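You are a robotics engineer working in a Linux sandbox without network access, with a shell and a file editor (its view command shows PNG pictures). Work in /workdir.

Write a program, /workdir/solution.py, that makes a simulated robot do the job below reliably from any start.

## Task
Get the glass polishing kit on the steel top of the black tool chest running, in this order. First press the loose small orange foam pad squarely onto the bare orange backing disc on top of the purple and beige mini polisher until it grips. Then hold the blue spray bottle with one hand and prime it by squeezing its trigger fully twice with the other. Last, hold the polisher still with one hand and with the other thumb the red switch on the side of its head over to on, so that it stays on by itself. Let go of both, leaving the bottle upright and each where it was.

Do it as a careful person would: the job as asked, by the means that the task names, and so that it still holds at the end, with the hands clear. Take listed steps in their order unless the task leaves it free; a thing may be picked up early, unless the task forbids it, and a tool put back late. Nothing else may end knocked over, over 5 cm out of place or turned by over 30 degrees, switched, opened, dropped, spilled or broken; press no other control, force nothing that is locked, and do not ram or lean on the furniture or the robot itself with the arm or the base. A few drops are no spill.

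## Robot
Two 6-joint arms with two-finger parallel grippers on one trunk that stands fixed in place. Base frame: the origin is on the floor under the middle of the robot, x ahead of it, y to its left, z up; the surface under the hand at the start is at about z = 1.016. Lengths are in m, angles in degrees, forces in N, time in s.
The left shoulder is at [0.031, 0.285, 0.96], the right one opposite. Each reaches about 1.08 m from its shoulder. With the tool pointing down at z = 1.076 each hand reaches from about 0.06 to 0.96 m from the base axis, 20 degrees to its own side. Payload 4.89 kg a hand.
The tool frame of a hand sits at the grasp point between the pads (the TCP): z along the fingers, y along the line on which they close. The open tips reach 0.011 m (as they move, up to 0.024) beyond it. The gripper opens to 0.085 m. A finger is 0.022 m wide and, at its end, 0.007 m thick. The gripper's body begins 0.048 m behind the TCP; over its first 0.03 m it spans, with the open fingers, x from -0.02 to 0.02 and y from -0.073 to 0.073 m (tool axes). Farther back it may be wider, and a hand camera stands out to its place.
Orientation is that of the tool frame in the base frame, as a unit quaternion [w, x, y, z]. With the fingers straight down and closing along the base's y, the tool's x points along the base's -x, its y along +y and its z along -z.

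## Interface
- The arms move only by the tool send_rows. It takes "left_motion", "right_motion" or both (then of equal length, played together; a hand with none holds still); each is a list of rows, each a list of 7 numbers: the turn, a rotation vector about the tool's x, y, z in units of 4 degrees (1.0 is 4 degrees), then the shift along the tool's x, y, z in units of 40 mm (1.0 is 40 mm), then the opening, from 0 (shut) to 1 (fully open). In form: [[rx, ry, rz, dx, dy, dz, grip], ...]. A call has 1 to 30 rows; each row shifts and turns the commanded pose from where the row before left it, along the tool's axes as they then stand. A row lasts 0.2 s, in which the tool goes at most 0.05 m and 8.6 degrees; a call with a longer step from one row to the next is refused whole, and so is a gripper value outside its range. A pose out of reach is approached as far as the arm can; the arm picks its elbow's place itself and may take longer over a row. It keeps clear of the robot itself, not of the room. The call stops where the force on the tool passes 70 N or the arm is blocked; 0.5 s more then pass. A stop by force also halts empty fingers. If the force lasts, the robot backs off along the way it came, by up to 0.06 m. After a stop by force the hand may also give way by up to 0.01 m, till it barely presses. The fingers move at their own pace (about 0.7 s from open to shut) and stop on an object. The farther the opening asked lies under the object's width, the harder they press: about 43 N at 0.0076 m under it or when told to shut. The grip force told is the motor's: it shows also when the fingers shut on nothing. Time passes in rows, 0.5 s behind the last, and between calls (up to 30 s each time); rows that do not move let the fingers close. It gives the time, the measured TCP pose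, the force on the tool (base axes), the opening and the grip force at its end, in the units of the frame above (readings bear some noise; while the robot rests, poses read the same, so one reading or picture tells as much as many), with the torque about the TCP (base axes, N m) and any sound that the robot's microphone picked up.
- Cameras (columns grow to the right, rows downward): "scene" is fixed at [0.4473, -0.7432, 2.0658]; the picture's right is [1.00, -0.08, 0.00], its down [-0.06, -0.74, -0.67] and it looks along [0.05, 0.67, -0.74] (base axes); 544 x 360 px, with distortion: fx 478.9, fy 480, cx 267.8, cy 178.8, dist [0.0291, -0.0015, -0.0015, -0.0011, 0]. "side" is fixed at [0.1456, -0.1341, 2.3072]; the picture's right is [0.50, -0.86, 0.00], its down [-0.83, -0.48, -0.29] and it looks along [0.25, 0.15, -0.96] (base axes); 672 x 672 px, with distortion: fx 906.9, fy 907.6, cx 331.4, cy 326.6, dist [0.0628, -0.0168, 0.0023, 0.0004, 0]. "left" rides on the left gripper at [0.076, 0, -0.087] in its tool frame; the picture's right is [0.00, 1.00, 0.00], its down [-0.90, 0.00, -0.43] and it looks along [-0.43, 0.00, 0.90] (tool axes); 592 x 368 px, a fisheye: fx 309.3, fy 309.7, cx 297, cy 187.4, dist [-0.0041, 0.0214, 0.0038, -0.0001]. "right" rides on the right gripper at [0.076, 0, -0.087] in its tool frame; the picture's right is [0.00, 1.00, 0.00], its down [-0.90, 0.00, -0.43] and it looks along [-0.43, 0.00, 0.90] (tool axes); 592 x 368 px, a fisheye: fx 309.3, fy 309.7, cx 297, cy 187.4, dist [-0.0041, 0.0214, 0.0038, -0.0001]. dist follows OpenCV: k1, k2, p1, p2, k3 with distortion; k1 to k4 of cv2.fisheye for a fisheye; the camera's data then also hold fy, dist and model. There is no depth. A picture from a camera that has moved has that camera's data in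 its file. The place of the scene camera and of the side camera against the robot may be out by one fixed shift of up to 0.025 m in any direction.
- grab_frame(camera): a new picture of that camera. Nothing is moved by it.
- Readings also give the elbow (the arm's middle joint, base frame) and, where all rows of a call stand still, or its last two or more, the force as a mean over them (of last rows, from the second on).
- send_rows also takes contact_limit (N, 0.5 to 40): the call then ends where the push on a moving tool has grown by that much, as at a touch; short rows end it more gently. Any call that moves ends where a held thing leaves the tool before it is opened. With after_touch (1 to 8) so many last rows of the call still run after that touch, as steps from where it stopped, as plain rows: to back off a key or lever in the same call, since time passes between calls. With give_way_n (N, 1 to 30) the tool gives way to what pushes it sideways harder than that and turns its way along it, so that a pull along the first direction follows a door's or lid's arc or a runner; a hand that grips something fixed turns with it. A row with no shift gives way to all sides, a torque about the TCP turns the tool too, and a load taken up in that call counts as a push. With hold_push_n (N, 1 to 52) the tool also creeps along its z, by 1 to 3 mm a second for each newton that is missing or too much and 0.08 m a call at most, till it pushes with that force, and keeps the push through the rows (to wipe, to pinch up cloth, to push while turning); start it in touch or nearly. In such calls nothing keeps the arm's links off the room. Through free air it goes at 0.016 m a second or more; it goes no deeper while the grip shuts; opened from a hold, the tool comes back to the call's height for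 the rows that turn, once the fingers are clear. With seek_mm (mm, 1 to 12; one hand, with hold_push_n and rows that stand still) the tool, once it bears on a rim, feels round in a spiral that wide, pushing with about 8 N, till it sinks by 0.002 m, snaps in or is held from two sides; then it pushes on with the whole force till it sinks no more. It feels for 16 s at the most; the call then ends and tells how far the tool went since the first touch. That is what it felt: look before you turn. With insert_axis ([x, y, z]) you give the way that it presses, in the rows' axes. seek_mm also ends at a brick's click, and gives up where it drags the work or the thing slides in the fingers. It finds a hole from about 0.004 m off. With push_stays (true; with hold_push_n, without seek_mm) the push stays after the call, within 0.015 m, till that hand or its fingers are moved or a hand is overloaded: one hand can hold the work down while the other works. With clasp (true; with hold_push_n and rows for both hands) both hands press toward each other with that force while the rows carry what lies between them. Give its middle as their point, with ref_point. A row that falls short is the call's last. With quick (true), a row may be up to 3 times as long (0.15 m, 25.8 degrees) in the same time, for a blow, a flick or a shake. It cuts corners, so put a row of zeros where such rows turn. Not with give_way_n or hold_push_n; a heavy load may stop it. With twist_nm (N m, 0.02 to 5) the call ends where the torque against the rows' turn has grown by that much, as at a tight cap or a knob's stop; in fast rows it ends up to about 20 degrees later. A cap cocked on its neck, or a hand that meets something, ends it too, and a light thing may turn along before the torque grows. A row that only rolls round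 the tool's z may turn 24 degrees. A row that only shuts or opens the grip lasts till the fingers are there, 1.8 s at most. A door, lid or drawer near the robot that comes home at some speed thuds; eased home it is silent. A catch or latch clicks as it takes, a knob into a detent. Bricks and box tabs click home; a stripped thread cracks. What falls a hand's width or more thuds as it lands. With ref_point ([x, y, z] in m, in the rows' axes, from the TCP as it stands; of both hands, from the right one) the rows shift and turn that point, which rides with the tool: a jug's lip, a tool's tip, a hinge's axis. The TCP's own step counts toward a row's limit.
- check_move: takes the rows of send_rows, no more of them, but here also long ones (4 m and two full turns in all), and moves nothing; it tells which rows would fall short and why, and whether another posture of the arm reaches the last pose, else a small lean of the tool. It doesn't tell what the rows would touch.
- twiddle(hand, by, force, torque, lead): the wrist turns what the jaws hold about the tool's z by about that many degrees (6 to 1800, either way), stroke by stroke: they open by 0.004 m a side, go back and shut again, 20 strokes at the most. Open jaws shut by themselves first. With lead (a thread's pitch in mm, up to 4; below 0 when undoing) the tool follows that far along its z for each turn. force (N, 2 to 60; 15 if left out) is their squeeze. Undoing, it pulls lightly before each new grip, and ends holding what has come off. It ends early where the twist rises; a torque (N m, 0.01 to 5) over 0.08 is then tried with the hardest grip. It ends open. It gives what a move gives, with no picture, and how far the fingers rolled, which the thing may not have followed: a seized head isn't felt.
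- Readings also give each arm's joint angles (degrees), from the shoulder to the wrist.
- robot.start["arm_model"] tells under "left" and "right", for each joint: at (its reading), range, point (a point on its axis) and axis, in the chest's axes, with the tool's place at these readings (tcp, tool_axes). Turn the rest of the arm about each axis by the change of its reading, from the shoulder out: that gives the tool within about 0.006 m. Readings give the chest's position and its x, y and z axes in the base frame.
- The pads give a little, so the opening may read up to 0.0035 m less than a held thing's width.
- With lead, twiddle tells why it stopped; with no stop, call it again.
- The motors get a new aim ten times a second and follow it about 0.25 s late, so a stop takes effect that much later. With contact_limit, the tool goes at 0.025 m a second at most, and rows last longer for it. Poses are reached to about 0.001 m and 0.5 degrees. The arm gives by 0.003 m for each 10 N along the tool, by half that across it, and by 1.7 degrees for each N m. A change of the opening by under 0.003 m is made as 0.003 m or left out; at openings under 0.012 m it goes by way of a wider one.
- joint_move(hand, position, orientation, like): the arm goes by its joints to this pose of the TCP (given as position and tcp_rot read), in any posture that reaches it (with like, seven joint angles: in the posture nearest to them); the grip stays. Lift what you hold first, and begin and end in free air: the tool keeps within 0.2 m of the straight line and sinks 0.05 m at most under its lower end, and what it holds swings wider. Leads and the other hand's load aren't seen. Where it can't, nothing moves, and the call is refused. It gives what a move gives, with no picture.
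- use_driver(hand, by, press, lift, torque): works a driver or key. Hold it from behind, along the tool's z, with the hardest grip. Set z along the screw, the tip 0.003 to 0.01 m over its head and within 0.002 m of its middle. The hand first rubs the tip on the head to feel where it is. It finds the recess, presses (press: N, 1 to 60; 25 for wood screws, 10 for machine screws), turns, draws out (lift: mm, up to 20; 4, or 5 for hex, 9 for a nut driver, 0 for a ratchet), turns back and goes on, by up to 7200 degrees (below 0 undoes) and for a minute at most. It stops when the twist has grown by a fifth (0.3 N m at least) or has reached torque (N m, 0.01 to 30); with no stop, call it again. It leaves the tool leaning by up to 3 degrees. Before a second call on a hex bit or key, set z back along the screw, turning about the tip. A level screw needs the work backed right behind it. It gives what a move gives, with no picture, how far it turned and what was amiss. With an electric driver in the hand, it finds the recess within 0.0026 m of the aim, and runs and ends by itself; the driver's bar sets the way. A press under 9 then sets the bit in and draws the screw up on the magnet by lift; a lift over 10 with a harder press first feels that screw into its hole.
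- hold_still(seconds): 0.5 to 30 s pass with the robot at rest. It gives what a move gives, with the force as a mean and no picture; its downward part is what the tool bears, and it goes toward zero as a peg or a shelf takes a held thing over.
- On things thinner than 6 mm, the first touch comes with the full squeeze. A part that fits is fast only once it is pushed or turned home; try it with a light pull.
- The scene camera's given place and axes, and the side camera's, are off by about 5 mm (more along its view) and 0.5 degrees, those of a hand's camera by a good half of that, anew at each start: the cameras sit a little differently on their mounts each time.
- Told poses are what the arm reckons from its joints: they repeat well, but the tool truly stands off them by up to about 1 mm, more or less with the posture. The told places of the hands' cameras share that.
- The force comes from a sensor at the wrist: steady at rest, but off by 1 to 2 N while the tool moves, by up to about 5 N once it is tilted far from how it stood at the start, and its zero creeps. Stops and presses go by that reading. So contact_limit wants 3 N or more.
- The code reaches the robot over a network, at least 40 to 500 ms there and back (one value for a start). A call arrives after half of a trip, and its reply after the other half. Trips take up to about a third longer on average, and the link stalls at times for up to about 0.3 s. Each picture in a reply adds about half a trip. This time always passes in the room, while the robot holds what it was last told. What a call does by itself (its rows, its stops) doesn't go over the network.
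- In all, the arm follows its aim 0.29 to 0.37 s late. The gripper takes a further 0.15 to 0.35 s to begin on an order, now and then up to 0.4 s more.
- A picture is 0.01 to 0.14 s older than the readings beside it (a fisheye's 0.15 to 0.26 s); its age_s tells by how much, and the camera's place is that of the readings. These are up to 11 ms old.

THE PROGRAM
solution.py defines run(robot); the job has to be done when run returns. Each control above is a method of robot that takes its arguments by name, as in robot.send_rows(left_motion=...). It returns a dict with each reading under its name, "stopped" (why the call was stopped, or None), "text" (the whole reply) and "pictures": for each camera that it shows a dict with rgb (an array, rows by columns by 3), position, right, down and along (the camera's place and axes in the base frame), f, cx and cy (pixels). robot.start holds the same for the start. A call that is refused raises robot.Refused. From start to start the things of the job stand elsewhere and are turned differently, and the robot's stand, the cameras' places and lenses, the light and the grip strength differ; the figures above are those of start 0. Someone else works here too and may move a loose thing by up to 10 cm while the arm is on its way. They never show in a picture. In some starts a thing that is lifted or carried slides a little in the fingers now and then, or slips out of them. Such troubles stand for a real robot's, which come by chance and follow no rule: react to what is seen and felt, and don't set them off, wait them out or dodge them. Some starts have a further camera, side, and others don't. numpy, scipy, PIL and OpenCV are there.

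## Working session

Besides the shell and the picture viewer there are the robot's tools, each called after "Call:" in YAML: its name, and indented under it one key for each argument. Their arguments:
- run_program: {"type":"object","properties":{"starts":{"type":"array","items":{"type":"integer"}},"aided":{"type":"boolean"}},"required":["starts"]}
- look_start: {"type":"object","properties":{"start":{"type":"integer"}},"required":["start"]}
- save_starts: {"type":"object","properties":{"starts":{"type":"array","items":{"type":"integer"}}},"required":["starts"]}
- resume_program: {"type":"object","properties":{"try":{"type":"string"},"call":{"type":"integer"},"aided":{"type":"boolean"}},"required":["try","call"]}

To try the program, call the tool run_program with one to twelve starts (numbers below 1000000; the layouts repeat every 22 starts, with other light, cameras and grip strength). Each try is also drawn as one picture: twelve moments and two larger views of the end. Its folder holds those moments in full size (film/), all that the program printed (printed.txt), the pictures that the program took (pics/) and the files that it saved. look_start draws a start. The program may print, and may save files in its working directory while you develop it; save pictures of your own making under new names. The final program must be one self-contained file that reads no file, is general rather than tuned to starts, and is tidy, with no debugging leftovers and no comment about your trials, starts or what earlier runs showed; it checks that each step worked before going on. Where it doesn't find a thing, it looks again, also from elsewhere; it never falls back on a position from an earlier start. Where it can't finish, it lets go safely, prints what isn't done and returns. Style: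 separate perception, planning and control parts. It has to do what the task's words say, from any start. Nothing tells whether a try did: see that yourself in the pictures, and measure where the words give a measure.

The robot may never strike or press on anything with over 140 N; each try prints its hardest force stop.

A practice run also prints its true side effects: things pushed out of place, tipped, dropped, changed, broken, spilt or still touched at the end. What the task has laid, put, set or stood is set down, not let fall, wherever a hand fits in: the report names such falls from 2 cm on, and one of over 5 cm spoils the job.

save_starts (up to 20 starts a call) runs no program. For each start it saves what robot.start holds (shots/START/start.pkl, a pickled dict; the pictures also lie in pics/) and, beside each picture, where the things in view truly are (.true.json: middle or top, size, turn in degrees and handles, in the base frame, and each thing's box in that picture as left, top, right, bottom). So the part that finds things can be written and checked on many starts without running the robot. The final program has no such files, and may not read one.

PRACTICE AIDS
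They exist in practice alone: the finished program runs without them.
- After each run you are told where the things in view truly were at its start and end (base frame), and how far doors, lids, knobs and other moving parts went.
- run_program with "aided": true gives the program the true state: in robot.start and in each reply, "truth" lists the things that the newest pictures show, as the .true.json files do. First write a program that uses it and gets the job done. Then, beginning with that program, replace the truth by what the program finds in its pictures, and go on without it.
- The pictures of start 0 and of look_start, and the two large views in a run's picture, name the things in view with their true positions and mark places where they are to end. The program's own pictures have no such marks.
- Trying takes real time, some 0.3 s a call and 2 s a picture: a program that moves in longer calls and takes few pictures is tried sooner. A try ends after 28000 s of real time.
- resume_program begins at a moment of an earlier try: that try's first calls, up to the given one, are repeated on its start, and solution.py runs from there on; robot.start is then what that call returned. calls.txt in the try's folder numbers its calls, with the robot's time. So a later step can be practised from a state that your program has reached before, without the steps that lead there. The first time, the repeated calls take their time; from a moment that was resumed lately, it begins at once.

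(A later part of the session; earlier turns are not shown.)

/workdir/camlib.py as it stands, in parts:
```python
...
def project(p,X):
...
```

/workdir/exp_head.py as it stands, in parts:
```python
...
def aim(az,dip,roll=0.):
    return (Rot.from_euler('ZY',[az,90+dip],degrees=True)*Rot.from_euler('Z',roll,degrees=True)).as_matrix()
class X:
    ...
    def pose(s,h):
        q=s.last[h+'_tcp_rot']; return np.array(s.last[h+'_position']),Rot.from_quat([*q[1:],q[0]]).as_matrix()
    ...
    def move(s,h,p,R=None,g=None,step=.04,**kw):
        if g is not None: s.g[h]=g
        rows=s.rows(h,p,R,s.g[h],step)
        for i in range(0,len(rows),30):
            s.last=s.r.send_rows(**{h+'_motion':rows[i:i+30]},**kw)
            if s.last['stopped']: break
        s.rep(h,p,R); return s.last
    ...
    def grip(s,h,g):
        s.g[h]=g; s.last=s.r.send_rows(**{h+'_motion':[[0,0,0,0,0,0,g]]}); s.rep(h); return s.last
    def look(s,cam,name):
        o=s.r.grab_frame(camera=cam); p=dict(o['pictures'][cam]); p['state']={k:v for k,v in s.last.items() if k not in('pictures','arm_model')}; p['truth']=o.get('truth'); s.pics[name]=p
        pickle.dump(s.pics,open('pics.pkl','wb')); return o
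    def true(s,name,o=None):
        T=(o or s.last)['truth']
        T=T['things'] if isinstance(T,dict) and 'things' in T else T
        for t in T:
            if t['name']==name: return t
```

View /workdir/v/a.jpg

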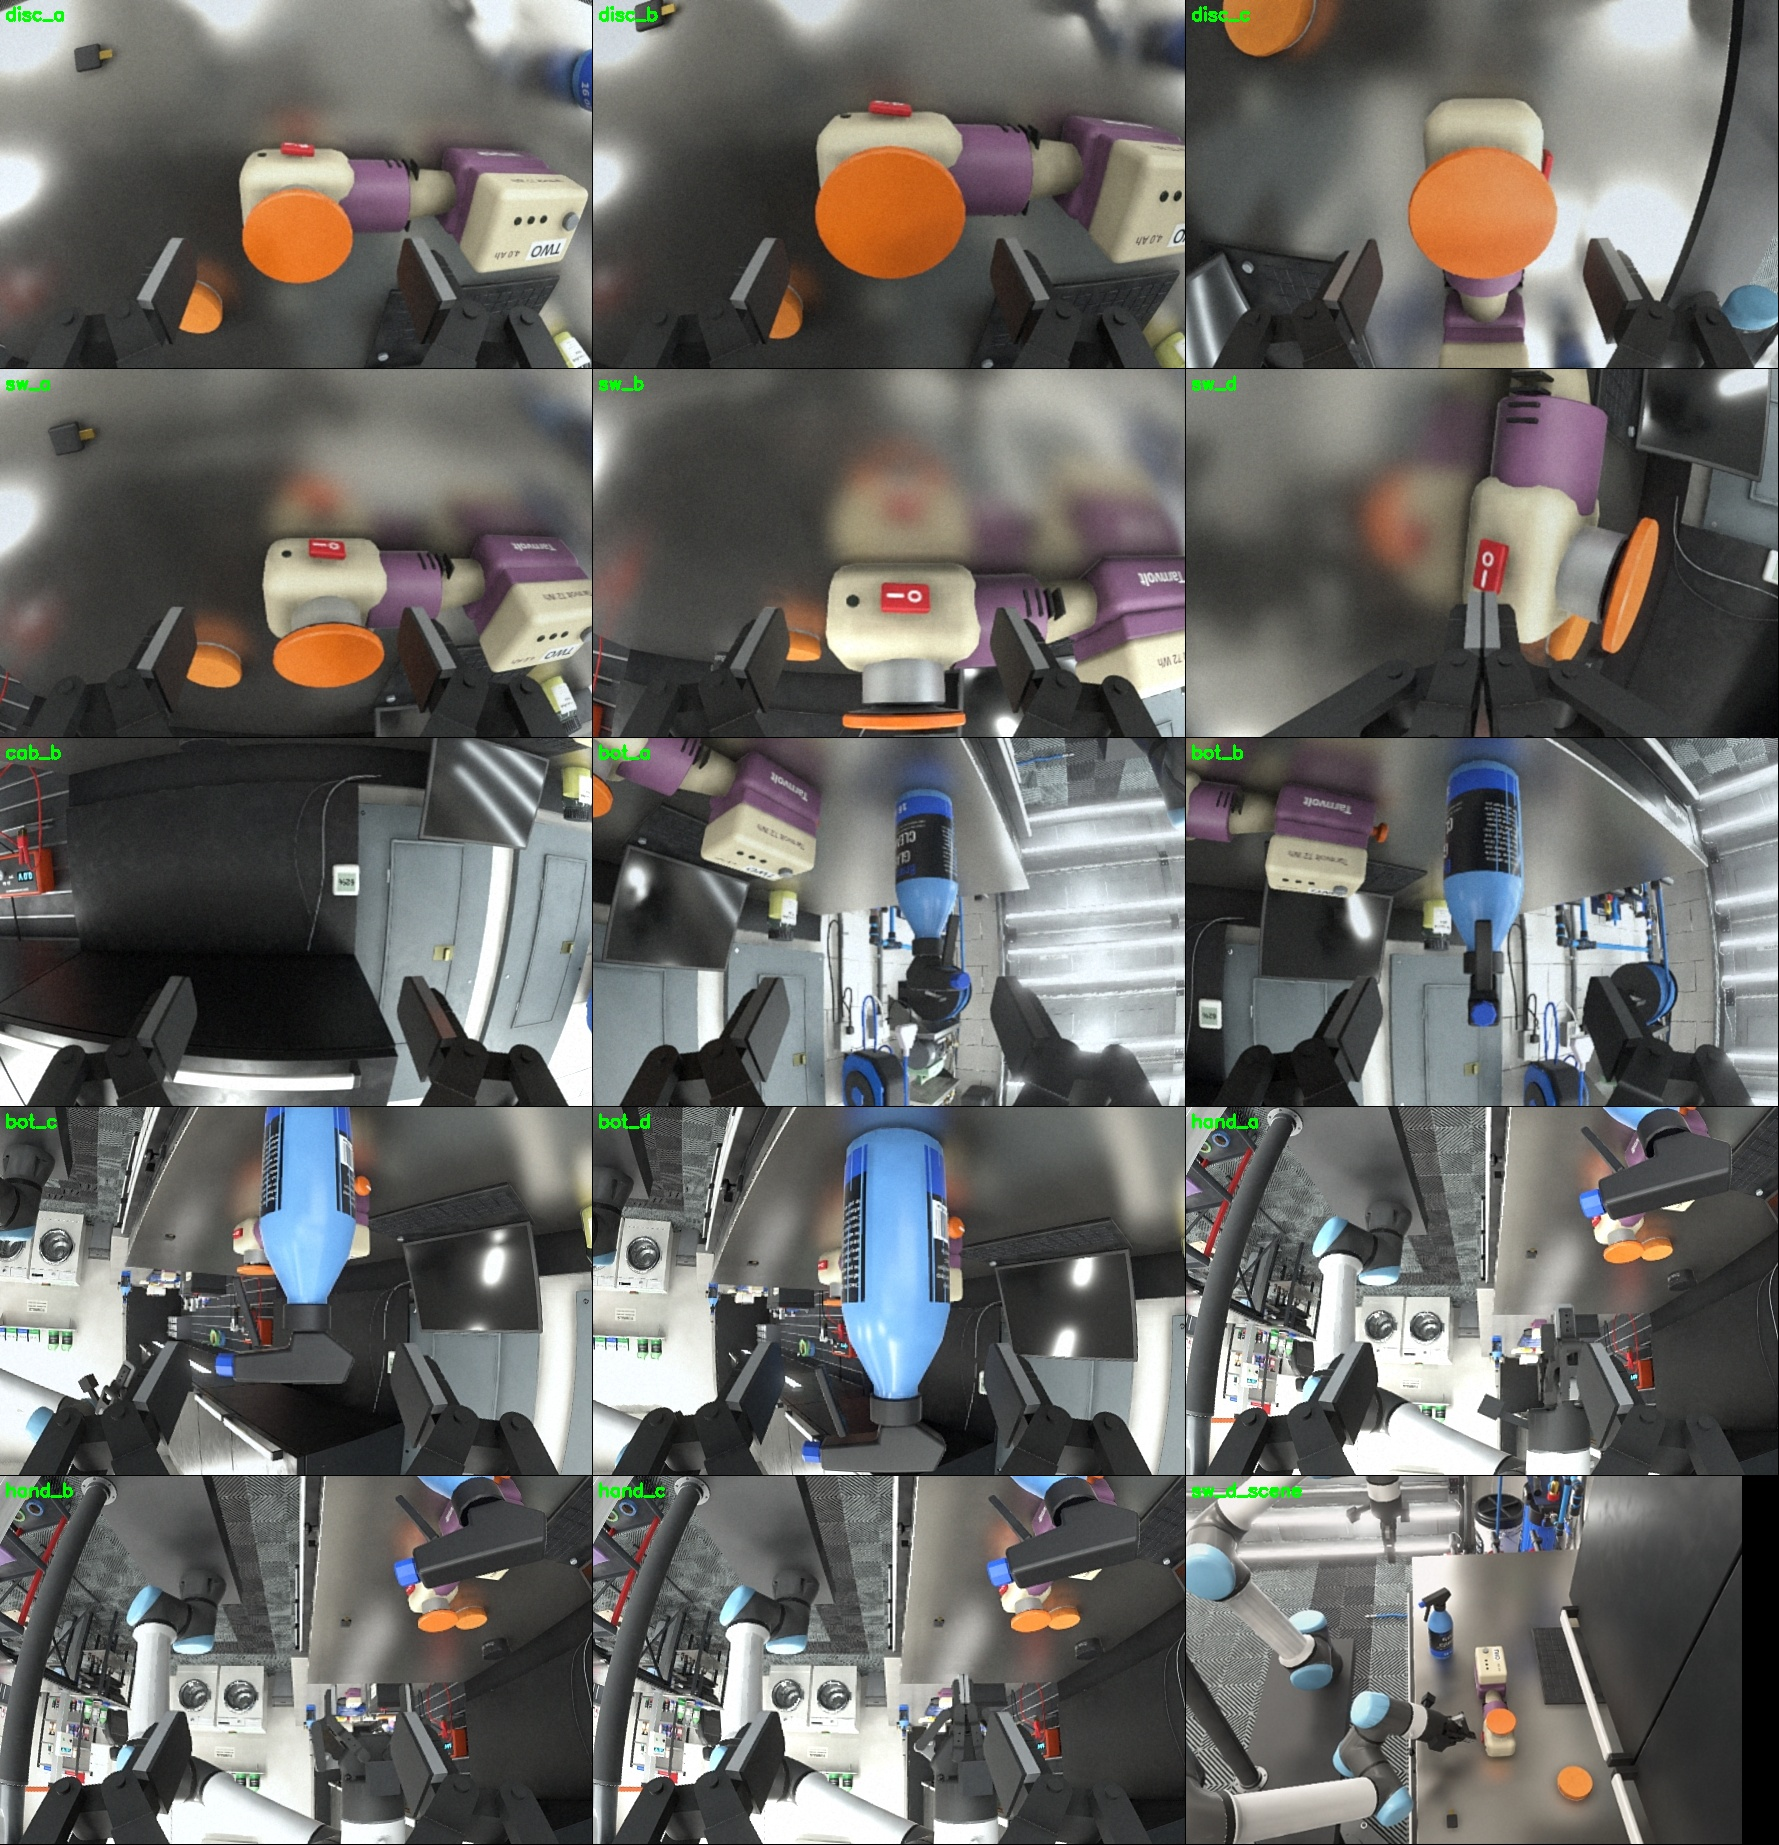

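```bash
cd /workdir; cat >> camlib.py <<'E'
def ortho(p,o,u,v,ur,vr,res=0.00033,grid=0.01,gamma=0.75):
    o,u,v=map(lambda a:np.array(a,float),(o,u,v))
    U=np.arange(ur[0],ur[1],res); V=np.arange(vr[1],vr[0],-res); UU,VV=np.meshgrid(U,V)
    uv=project(p,o+UU.reshape(-1,1)*u+VV.reshape(-1,1)*v).astype(np.float32)
    im=cv2.remap(p['rgb'][:,:,::-1].copy(),uv[:,0].reshape(UU.shape),uv[:,1].reshape(UU.shape),cv2.INTER_CUBIC)
    im=(255*(im/255.)**gamma).astype(np.uint8); ov=im.copy()
    for a in np.arange(np.ceil(ur[0]/grid),ur[1]/grid):
        X=int((a*grid-ur[0])/res); cv2.line(ov,(X,0),(X,len(V)),(0,255,0),1)
        if a%2==0: cv2.putText(im,'%d'%round(a*grid*1000),(X-10,12),0,0.4,(0,255,255),1); cv2.putText(ov,'%d'%round(a*grid*1000),(X-10,12),0,0.4,(0,255,255),1)
    for a in np.arange(np.ceil(vr[0]/grid),vr[1]/grid):
        Y=int((vr[1]-a*grid)/res); cv2.line(ov,(0,Y),(len(U),Y),(0,255,0),1)
        if a%2==0: cv2.putText(im,'%d'%round(a*grid*1000),(2,Y+4),0,0.4,(0,255,255),1); cv2.putText(ov,'%d'%round(a*grid*1000),(2,Y+4),0,0.4,(0,255,255),1)
    return cv2.addWeighted(im,.75,ov,.25,0)
def pad_stack(rows):
    R=[]
    for r in rows:
        H=max(i.shape[0] for i in r); R.append(np.hstack([np.pad(i,((0,H-i.shape[0]),(0,4),(0,0))) for i in r]))
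    W=max(r.shape[1] for r in R); return np.vstack([np.pad(r,((0,4),(0,W-r.shape[1]),(0,0))) for r in R])
E
python3 - <<'E'
from camlib import *
P=pickle.load(open('runs/003_start0/pics.pkl','rb'))
y=np.radians(35); f=-np.array([np.cos(y),np.sin(y),0]); s=np.cross([0,0,1],f)
o=[0.468,0.251,1.016]
a=ortho(P['bot_c'],o,f,[0,0,1],(-.07,.08),(-.01,.24)); b=ortho(P['bot_d'],o,f,[0,0,1],(-.07,.08),(-.01,.24)); c=ortho(P['bot_b'],np.array(o)+f*.038,s,[0,0,1],(-.06,.06),(-.01,.24))
d=ortho(P['hand_a'],[0.45,0,1.25],[1,0,0],[0,0,1],(-.12,.1),(-.04,.2),0.0005)
e=ortho(P['sw_b'],[0.6,-0.07,1.016],[0,1,0],[0,0,1],(-.06,.2),(-.01,.13))
g=ortho(P['disc_a'],[0.6,-0.07,1.047],[0,1,0],[-1,0,0],(-.06,.2),(-.06,.06))
h=ortho(P['sw_b'],[0.555,-0.07,1.016],[0,1,0],[0,0,1],(-.04,.04),(0,.06),0.00018)
cv2.imwrite('v/a.jpg',pad_stack([[a,b,c,d],[e,g,h]]))
E
```

```text
(no output)
```

View /workdir/v/a.jpg

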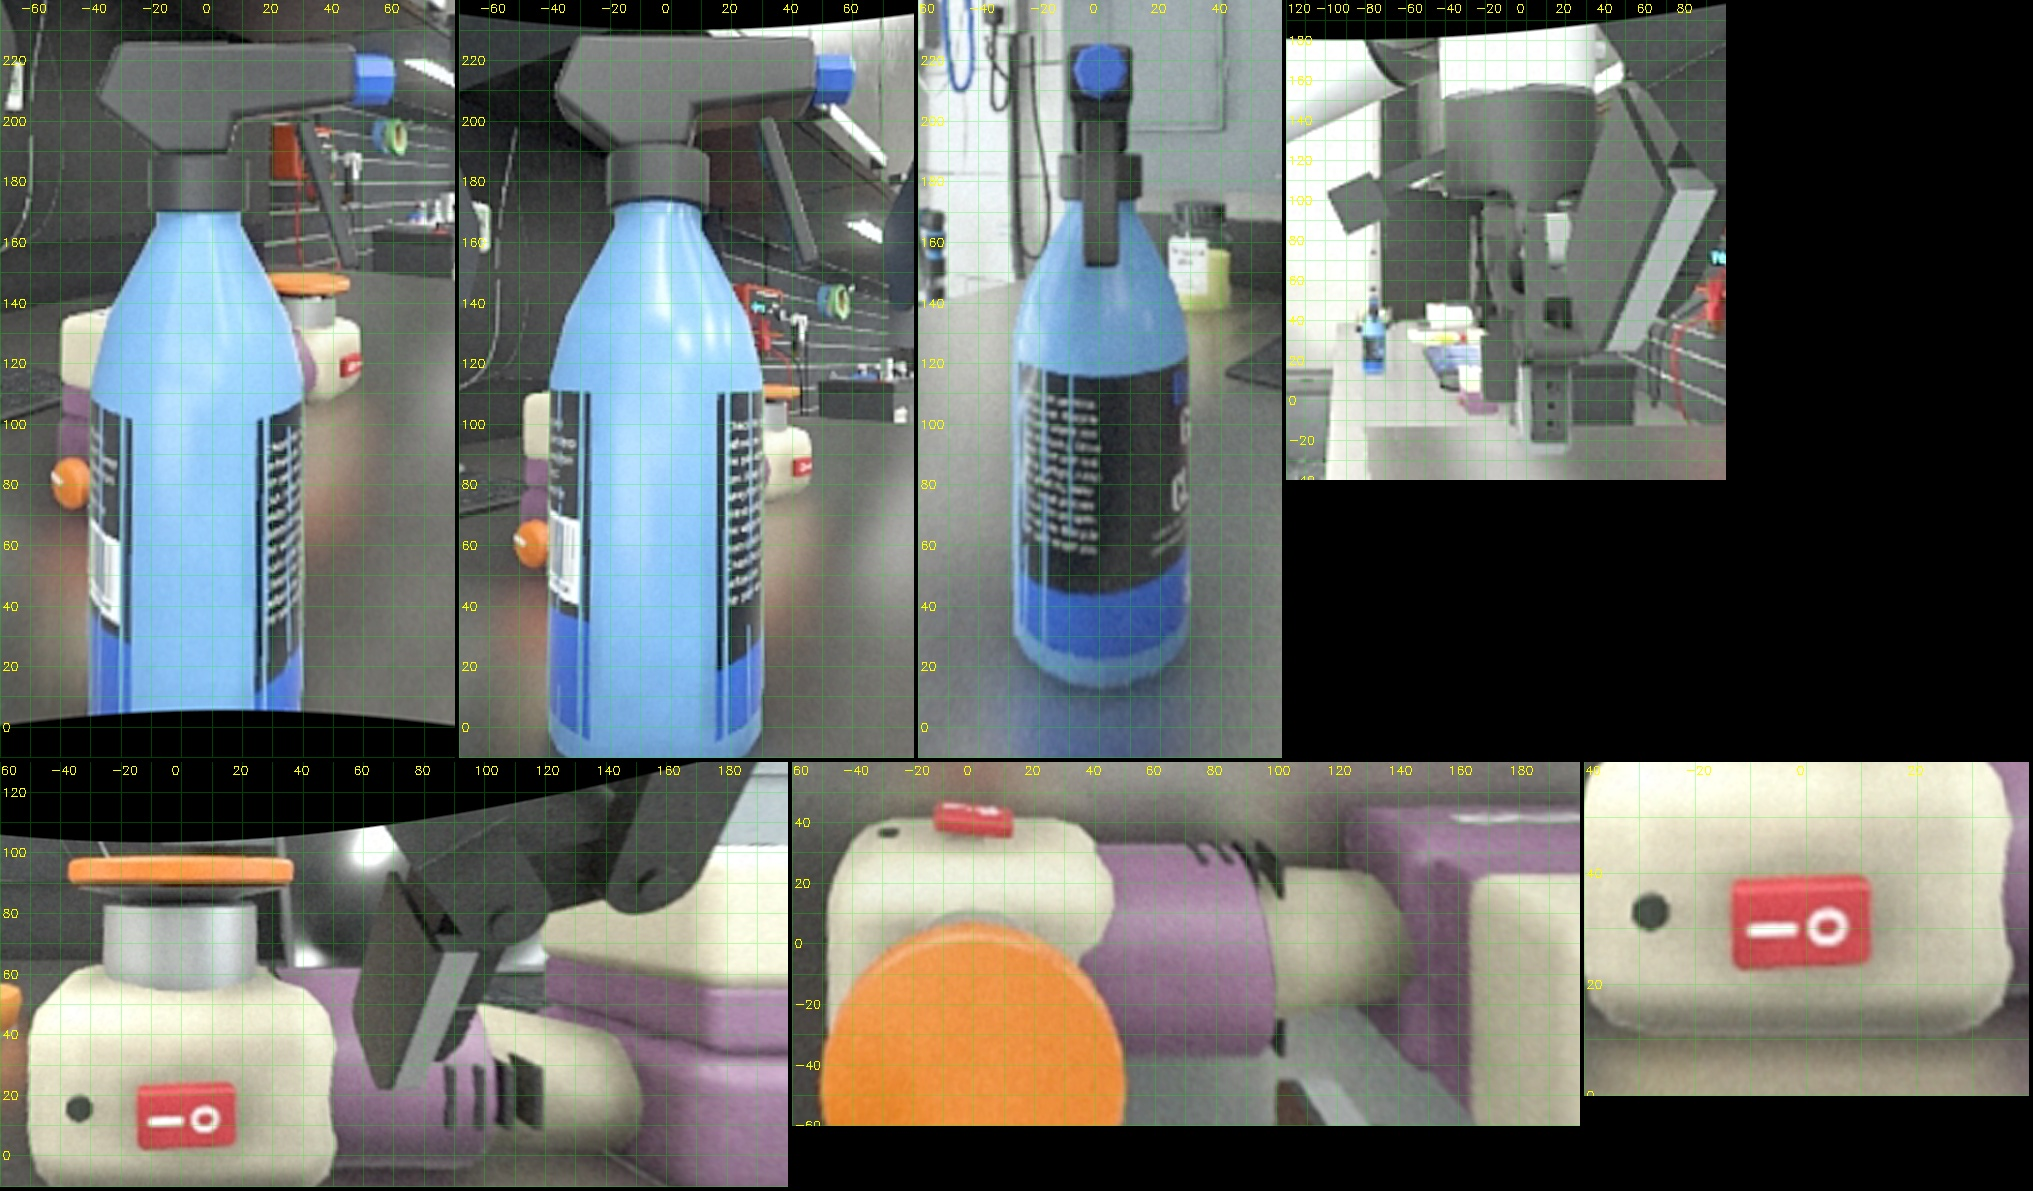

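```bash
cd /workdir; cat exp_head.py - > solution.py <<'E'
T0=1.016
def extra(o):
    return [l for l in o['text'].split('\n') if not l.startswith(('time_s','left_','right_','chest','truth')) ]
def run(robot):
    x=X(robot)
    disc=np.array(x.true('mini polisher backing plate')['centre']); disc[2]=T0
    b=x.true('glass cleaner spray bottle'); yaw=b['yaw']; f=-np.array([np.cos(np.radians(yaw)),np.sin(np.radians(yaw)),0]); B=np.array(b['centre'])-f*.0075; B[2]=T0
    U=np.array([0,0,1.])
    p,R=x.pose('left'); x.move('left',(p[0],p[1],1.32)); x.move('left',(0.33,0.36,1.32))
    D=aim(0,90)
    x.move('right',disc+(-0.02,0,.15),D); x.look('right','disc')
    pad=disc+(.16,-.13,0)
    x.move('right',disc+(0.03,-.09,.135),D)
    x.move('right',pad+(0,0,.09),D); o=x.look('right','pad_hi'); print(x.true('small cutting pad',o))
    pad[:2]=x.true('small cutting pad',o)['centre'][:2]
    x.move('right',pad+(0,0,.045),D,step=.02); x.look('right','pad_lo')
    x.move('right',pad+(0,0,.02),D,step=.01); x.look('right','pad_in')
    for g in (.076,.072,.068,.064,.058): print(extra(x.grip('right',g/.085)))
    o=x.look('right','pad_grip'); print(x.true('small cutting pad',o))
    x.move('right',pad+(0,0,.04),D,step=.01); x.look('right','pad_lift')
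    x.move('right',disc+(0.07,-.075,.04),D,step=.02)
    x.move('right',disc+(0.07,-.075,.135),D,step=.02)
    x.move('right',disc+(0.06,0,.135),D,step=.02); o=x.look('right','carry'); print(x.true('small cutting pad',o))
    x.move('right',disc+(0,0,.127),D,step=.02); o=x.look('right','over'); print(x.true('small cutting pad',o))
    for z in (.121,.119,.118,.117,.116,.115,.114,.113,.112,.111):
        o=x.move('right',disc+(0,0,z),D,step=.01); print(extra(o),x.true('small cutting pad'))
        if o['right_force'][2]>28: break
    x.look('right','pressed')
    for z in (.117,.119,.120,.121):
        o=x.move('right',disc+(0,0,z),D,step=.01); print(extra(o),x.true('small cutting pad'))
        if o['right_force'][2]<-4: break
    x.grip('right',1.); x.move('right',disc+(0,0,.16),D,step=.02); o=x.look('right','placed'); print(x.true('small cutting pad',o))
    x.move('right',disc+(-.12,-.1,.22),aim(10,60))
    # bottle
    az=float(np.clip(yaw-90,-45,0)); RL=aim(az,30); G=B+U*.09-RL[:,2]*.004
    x.move('left',G-RL[:,2]*.13+U*.05,RL); x.look('left','bot_far')
    x.move('left',G-RL[:,2]*.08,RL); x.look('left','bot_pre')
    x.move('left',G,RL,step=.015); x.look('left','bot_in')
    x.grip('left',.074/.085); x.grip('left',.06/.085); x.look('left','bot_grip')
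    RR=aim(yaw,25); tip=lambda d: B+f*d+U*.168-RR[:,2]*.024-(-RR[:,0])*.011
    x.move('right',tip(.13)+U*.03,RR,g=0.); x.look('right','trig_far')
    x.move('right',tip(.075),RR,step=.02); x.look('right','trig_pre')
    for d in (.055,.05,.047,.044,.041,.038,.035,.033,.031,.029,.027):
        o=x.move('right',tip(d),RR,step=.01); print(d,extra(o),x.true('spray trigger'),o['left_force'],o['left_position'])
        if np.linalg.norm(o['right_force'])>30: break
    x.look('right','trig_in'); x.look('left','trig_in_l'); x.look('scene','trig_scene')
    o=x.move('right',tip(.062),RR,step=.01); print(extra(o),x.true('spray trigger'))
    o=x.move('right',tip(.022),RR,step=.004,contact_limit=28); print(extra(o),x.true('spray trigger'))
    o=x.move('right',tip(.062),RR,step=.01); print(extra(o),x.true('spray trigger'))
    x.move('right',tip(.13)+U*.03,RR)
    x.grip('left',1.); x.move('left',G-RL[:,2]*.08,RL,step=.02); x.look('left','bot_after')
    x.move('right',disc+(-.13,-.08,.16),aim(15,55))
    x.move('left',G-RL[:,2]*.13+U*.16,RL)
    # polisher
    RH=aim(-90,90); H=disc+(0,.084,.036)
    x.move('left',H+(-.1,0.05,.26),RH)
    x.move('left',H+(0,0,.13),RH); x.look('left','hold_hi')
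    x.move('left',H+(0,0,.06),RH,step=.02); x.look('left','hold_pre')
    x.move('left',H,RH,step=.01); x.grip('left',.07/.085); x.grip('left',.05/.085); x.look('left','hold')
    RS=aim(15,55); S=disc+(-.045,-.008,.031)
    tip=lambda d: S+(-d,0,0)-RS@np.array([-.011,-.007,.024])
    x.move('right',tip(.04)+U*.02,RS); x.look('right','sw_far')
    x.move('right',tip(.012),RS,step=.01); x.look('right','sw_pre');x.look('scene','sw_scene');x.look('side','sw_side')
    for d in (.003,.001,0,-.001,-.002,-.003,-.004,-.005,-.006):
        o=x.move('right',tip(d),RS,step=.01); print(d,extra(o),x.true('mini polisher switch'),o['left_force'])
        if np.linalg.norm(o['right_force'])>20: break
    o=x.move('right',tip(.04)+U*.02,RS,step=.02); print(extra(o)); o=x.look('right','sw_after'); print(o['truth'])
    x.grip('left',1.); o=x.move('left',H+(0,0,.14),RH,step=.02); print(extra(o))
    o=robot.hold_still(seconds=3); print(extra(o)); o=x.look('right','end'); print(o['truth'])
E
```

```text
(no output)
```

Call:
run_program:
  starts: [0]
  aided: true

```text
start 0: the program ran to its end; ended at 138 s after 109 calls; force stops 0; side effects: none; picture: runs/004_start0/film.png
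truly, at the start (base frame, m): mini polisher backing plate middle [0.6, -0.07, 1.108], turned to 0.0 degrees (shut 0.0, open 360.0); glass cleaner spray bottle middle [0.468, 0.251, 1.128], turned 35.0 degrees; spray trigger middle [0.44, 0.231, 1.192], turned to -0.0 degrees (shut 0.0, open 18.0); mini polisher middle [0.6, 0.03, 1.058], turned -90.0 degrees; mini polisher switch middle [0.559, -0.07, 1.046], turned to -7.0 degrees (shut -7.0, open 7.0); pack charge button middle [0.588, 0.151, 1.12], slid to -0.0 (shut 0.0, open 0.003); chest key middle [0.47, -0.259, 1.02], turned -90.0 degrees; battery pack two middle [0.6, 0.121, 1.088], turned -90.0 degrees; mini polisher speed dial middle [0.6, 0.191, 1.038], turned to 0.0 degrees (shut 0.0, open 135.0); chest lock knob middle [0.379, -0.035, 0.947], turned to 0.0 degrees (shut 0.0, open 90.0); small cutting pad middle [0.76, -0.2, 1.027], turned -90.0 degrees
truly, at the end (base frame, m): mini polisher backing plate middle [0.6, -0.07, 1.108], turned to 7109.6 degrees (shut 0.0, open 360.0); glass cleaner spray bottle middle [0.468, 0.251, 1.128], turned 35.0 degrees; spray trigger middle [0.44, 0.231, 1.192], turned to -0.0 degrees (shut 0.0, open 18.0); mini polisher middle [0.599, 0.03, 1.058], turned -89.0 degrees; mini polisher switch middle [0.559, -0.071, 1.046], turned to 7.0 degrees (shut -7.0, open 7.0); small cutting pad middle [0.599, -0.071, 1.126], turned -178.0 degrees; battery pack two middle [0.598, 0.121, 1.088], turned -89.0 degrees; pack charge button middle [0.586, 0.151, 1.12], slid to -0.0 (shut 0.0, open 0.003); chest lock knob middle [0.379, -0.035, 0.947], turned to 0.0 degrees (shut 0.0, open 90.0); chest key middle [0.47, -0.259, 1.02], turned -90.0 degrees; wide top chest drawer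 middle [0.602, -0.038, 0.816], slid to 0.0 (shut 0.0, open 0.464); tablet power key middle [0.868, 0.051, 1.028], slid to -0.0 (shut 0.0, open 0.003); tablet with keyboard middle [0.853, 0.177, 1.02], turned -93.0 degrees; tablet screen middle [0.945, 0.172, 1.126], turned to 110.0 degrees (shut 0.0, open 115.0)
truly, parts that move: mini polisher backing plate turns from 0 (shut) to 360 (open) degrees: 0 at the start, -0.5 to 7109.6 on the way, 7109.6 at the end; spray trigger turns from 0 (shut) to 18 (open) degrees: -0 at the start, -0 to 18 on the way, -0 at the end; mini polisher switch turns from -7 (shut) to 7 (open) degrees: -7 at the start, -7 to 7 on the way, 7 at the end; pack charge button slides from 0 (shut) to 3 (open) mm: -0 at the start, -0 to -0 on the way, -0 at the end; mini polisher speed dial turns from 0 (shut) to 135 (open) degrees: 0 at the start, 0 to 0 on the way, 0 at the end; chest lock knob turns from 0 (shut) to 90 (open) degrees: 0 at the start, 0 to 0 on the way, 0 at the end; tablet power key slides from 0 (shut) to 3 (open) mm: -0 at the start, -0 to -0 on the way, -0 at the end; wide top chest drawer slides from 0 (shut) to 464 (open) mm: 0 at the start, 0 to 0 on the way, 0 at the end
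cking plate', 'centre': [0.6, -0.07, 1.108], 'moves': 'turns', 'axis': [0.0, 0.0, 1.0], 'pivot': [0.6, -0.07, 1.101], 'now': 6993.4, 'shut_open': [0.0, 360.0]}, {'name': 'glass cleaner spray bottle', 'centre': [0.468, 0.251, 1.128], 'size': [0.085, 0.07, 0.224], 'yaw': 35.0, 'tilt': 0, 'foot_top_z': [1.016, 1.24]}, {'name': 'spray trigger', 'centre': [0.44, 0.231, 1.192], 'handles': [[0.437, 0.229, 1.182]], 'moves': 'turns', 'axis': [0.58, -0.82, 0.0], 'pivot': [0.446, 0.236, 1.216], 'now': -0.0, 'shut_open': [0.0, 18.0]}, {'name': 'mini polisher', 'centre': [0.599, 0.03, 1.058], 'size': [0.291, 0.076, 0.084], 'yaw': -89.0, 'tilt': 0, 'foot_top_z': [1.016, 1.1], 'handles': [[0.599, -0.008, 1.047]]}, {'name': 'mini polisher switch', 'centre': [0.559, -0.071, 1.046], 'handles': [[0.557, -0.08, 1.046]], 'moves': 'turns', 'axis': [0.0, 0.0, 1.0], 'pivot': [0.561, -0.07, 1.046], 'now': 7.0, 'shut_open': [-7.0, 7.0]}, {'name': 'small cutting pad', 'centre': [0.599, -0.07, 1.126], 'size': [0.077, 0.075, 0.023], 'yaw': 66.0, 'tilt': 0, 'foot_top_z': [1.115, 1.138]}, {'name': 'battery pack two', 'centre': [0.598, 0.121, 1.088], 'size': [0.104, 0.074, 0.056], 'yaw': -89.0, 'tilt': 0, 'foot_top_z': [1.06, 1.116]}, {'name': 'pack charge button', 'centre': [0.586, 0.151, 1.12], 'handles': [[0.586, 0.151, 1.123]], 'moves': 'slides', 'axis': [0.0, 0.0, -1.0], 'now': -0.0, 'shut_open': [0.0, 0.003]}, {'name': 'chest lock knob', 'centre': [0.379, -0.035, 0.947], 'handles': [[0.376, -0.035, 0.947]], 'moves': 'turns', 'axis': [1.0, 0.0, 0.0], 'pivot': [0.394, -0.035, 0.947], 'now': 0.0, 'shut_open': [0.0, 90.0]}, {'name': 'chest key', 'centre': [0.47, -0.259, 1.02], 'size': [0.008, 0.024, 0.043], 'yaw': -90.0, 'tilt': 90, 'foot_top_z': [1.016, 1.024]}, {'name': 'wide top chest drawer', 'centre':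 [0.602, -0.038, 0.816], 'handles': [[0.37, -0.038, 0.89]], 'moves': 'slides', 'axis': [-1.0, 0.0, 0.0], 'now': 0.0, 'shut_open': [0.0, 0.464]}, {'name': 'tablet power key', 'centre': [0.868, 0.051, 1.028], 'handles': [[0.868, 0.051, 1.031]], 'moves': 'slides', 'axis': [0.0, 0.0, -1.0], 'now': -0.0, 'shut_open': [0.0, 0.003]}, {'name': 'tablet with keyboard', 'centre': [0.853, 0.177, 1.02], 'size': [0.29, 0.215, 0.008], 'yaw': -93.0, 'tilt': 0, 'foot_top_z': [1.016, 1.024]}, {'name': 'tablet screen', 'centre': [0.945, 0.172, 1.126], 'handles': [[0.975, 0.171, 1.216]], 'moves': 'turns', 'axis': [0.05, 1.0, 0.0], 'pivot': [0.905, 0.174, 1.028], 'now': 110.0, 'shut_open': [0.0, 115.0]}]
```

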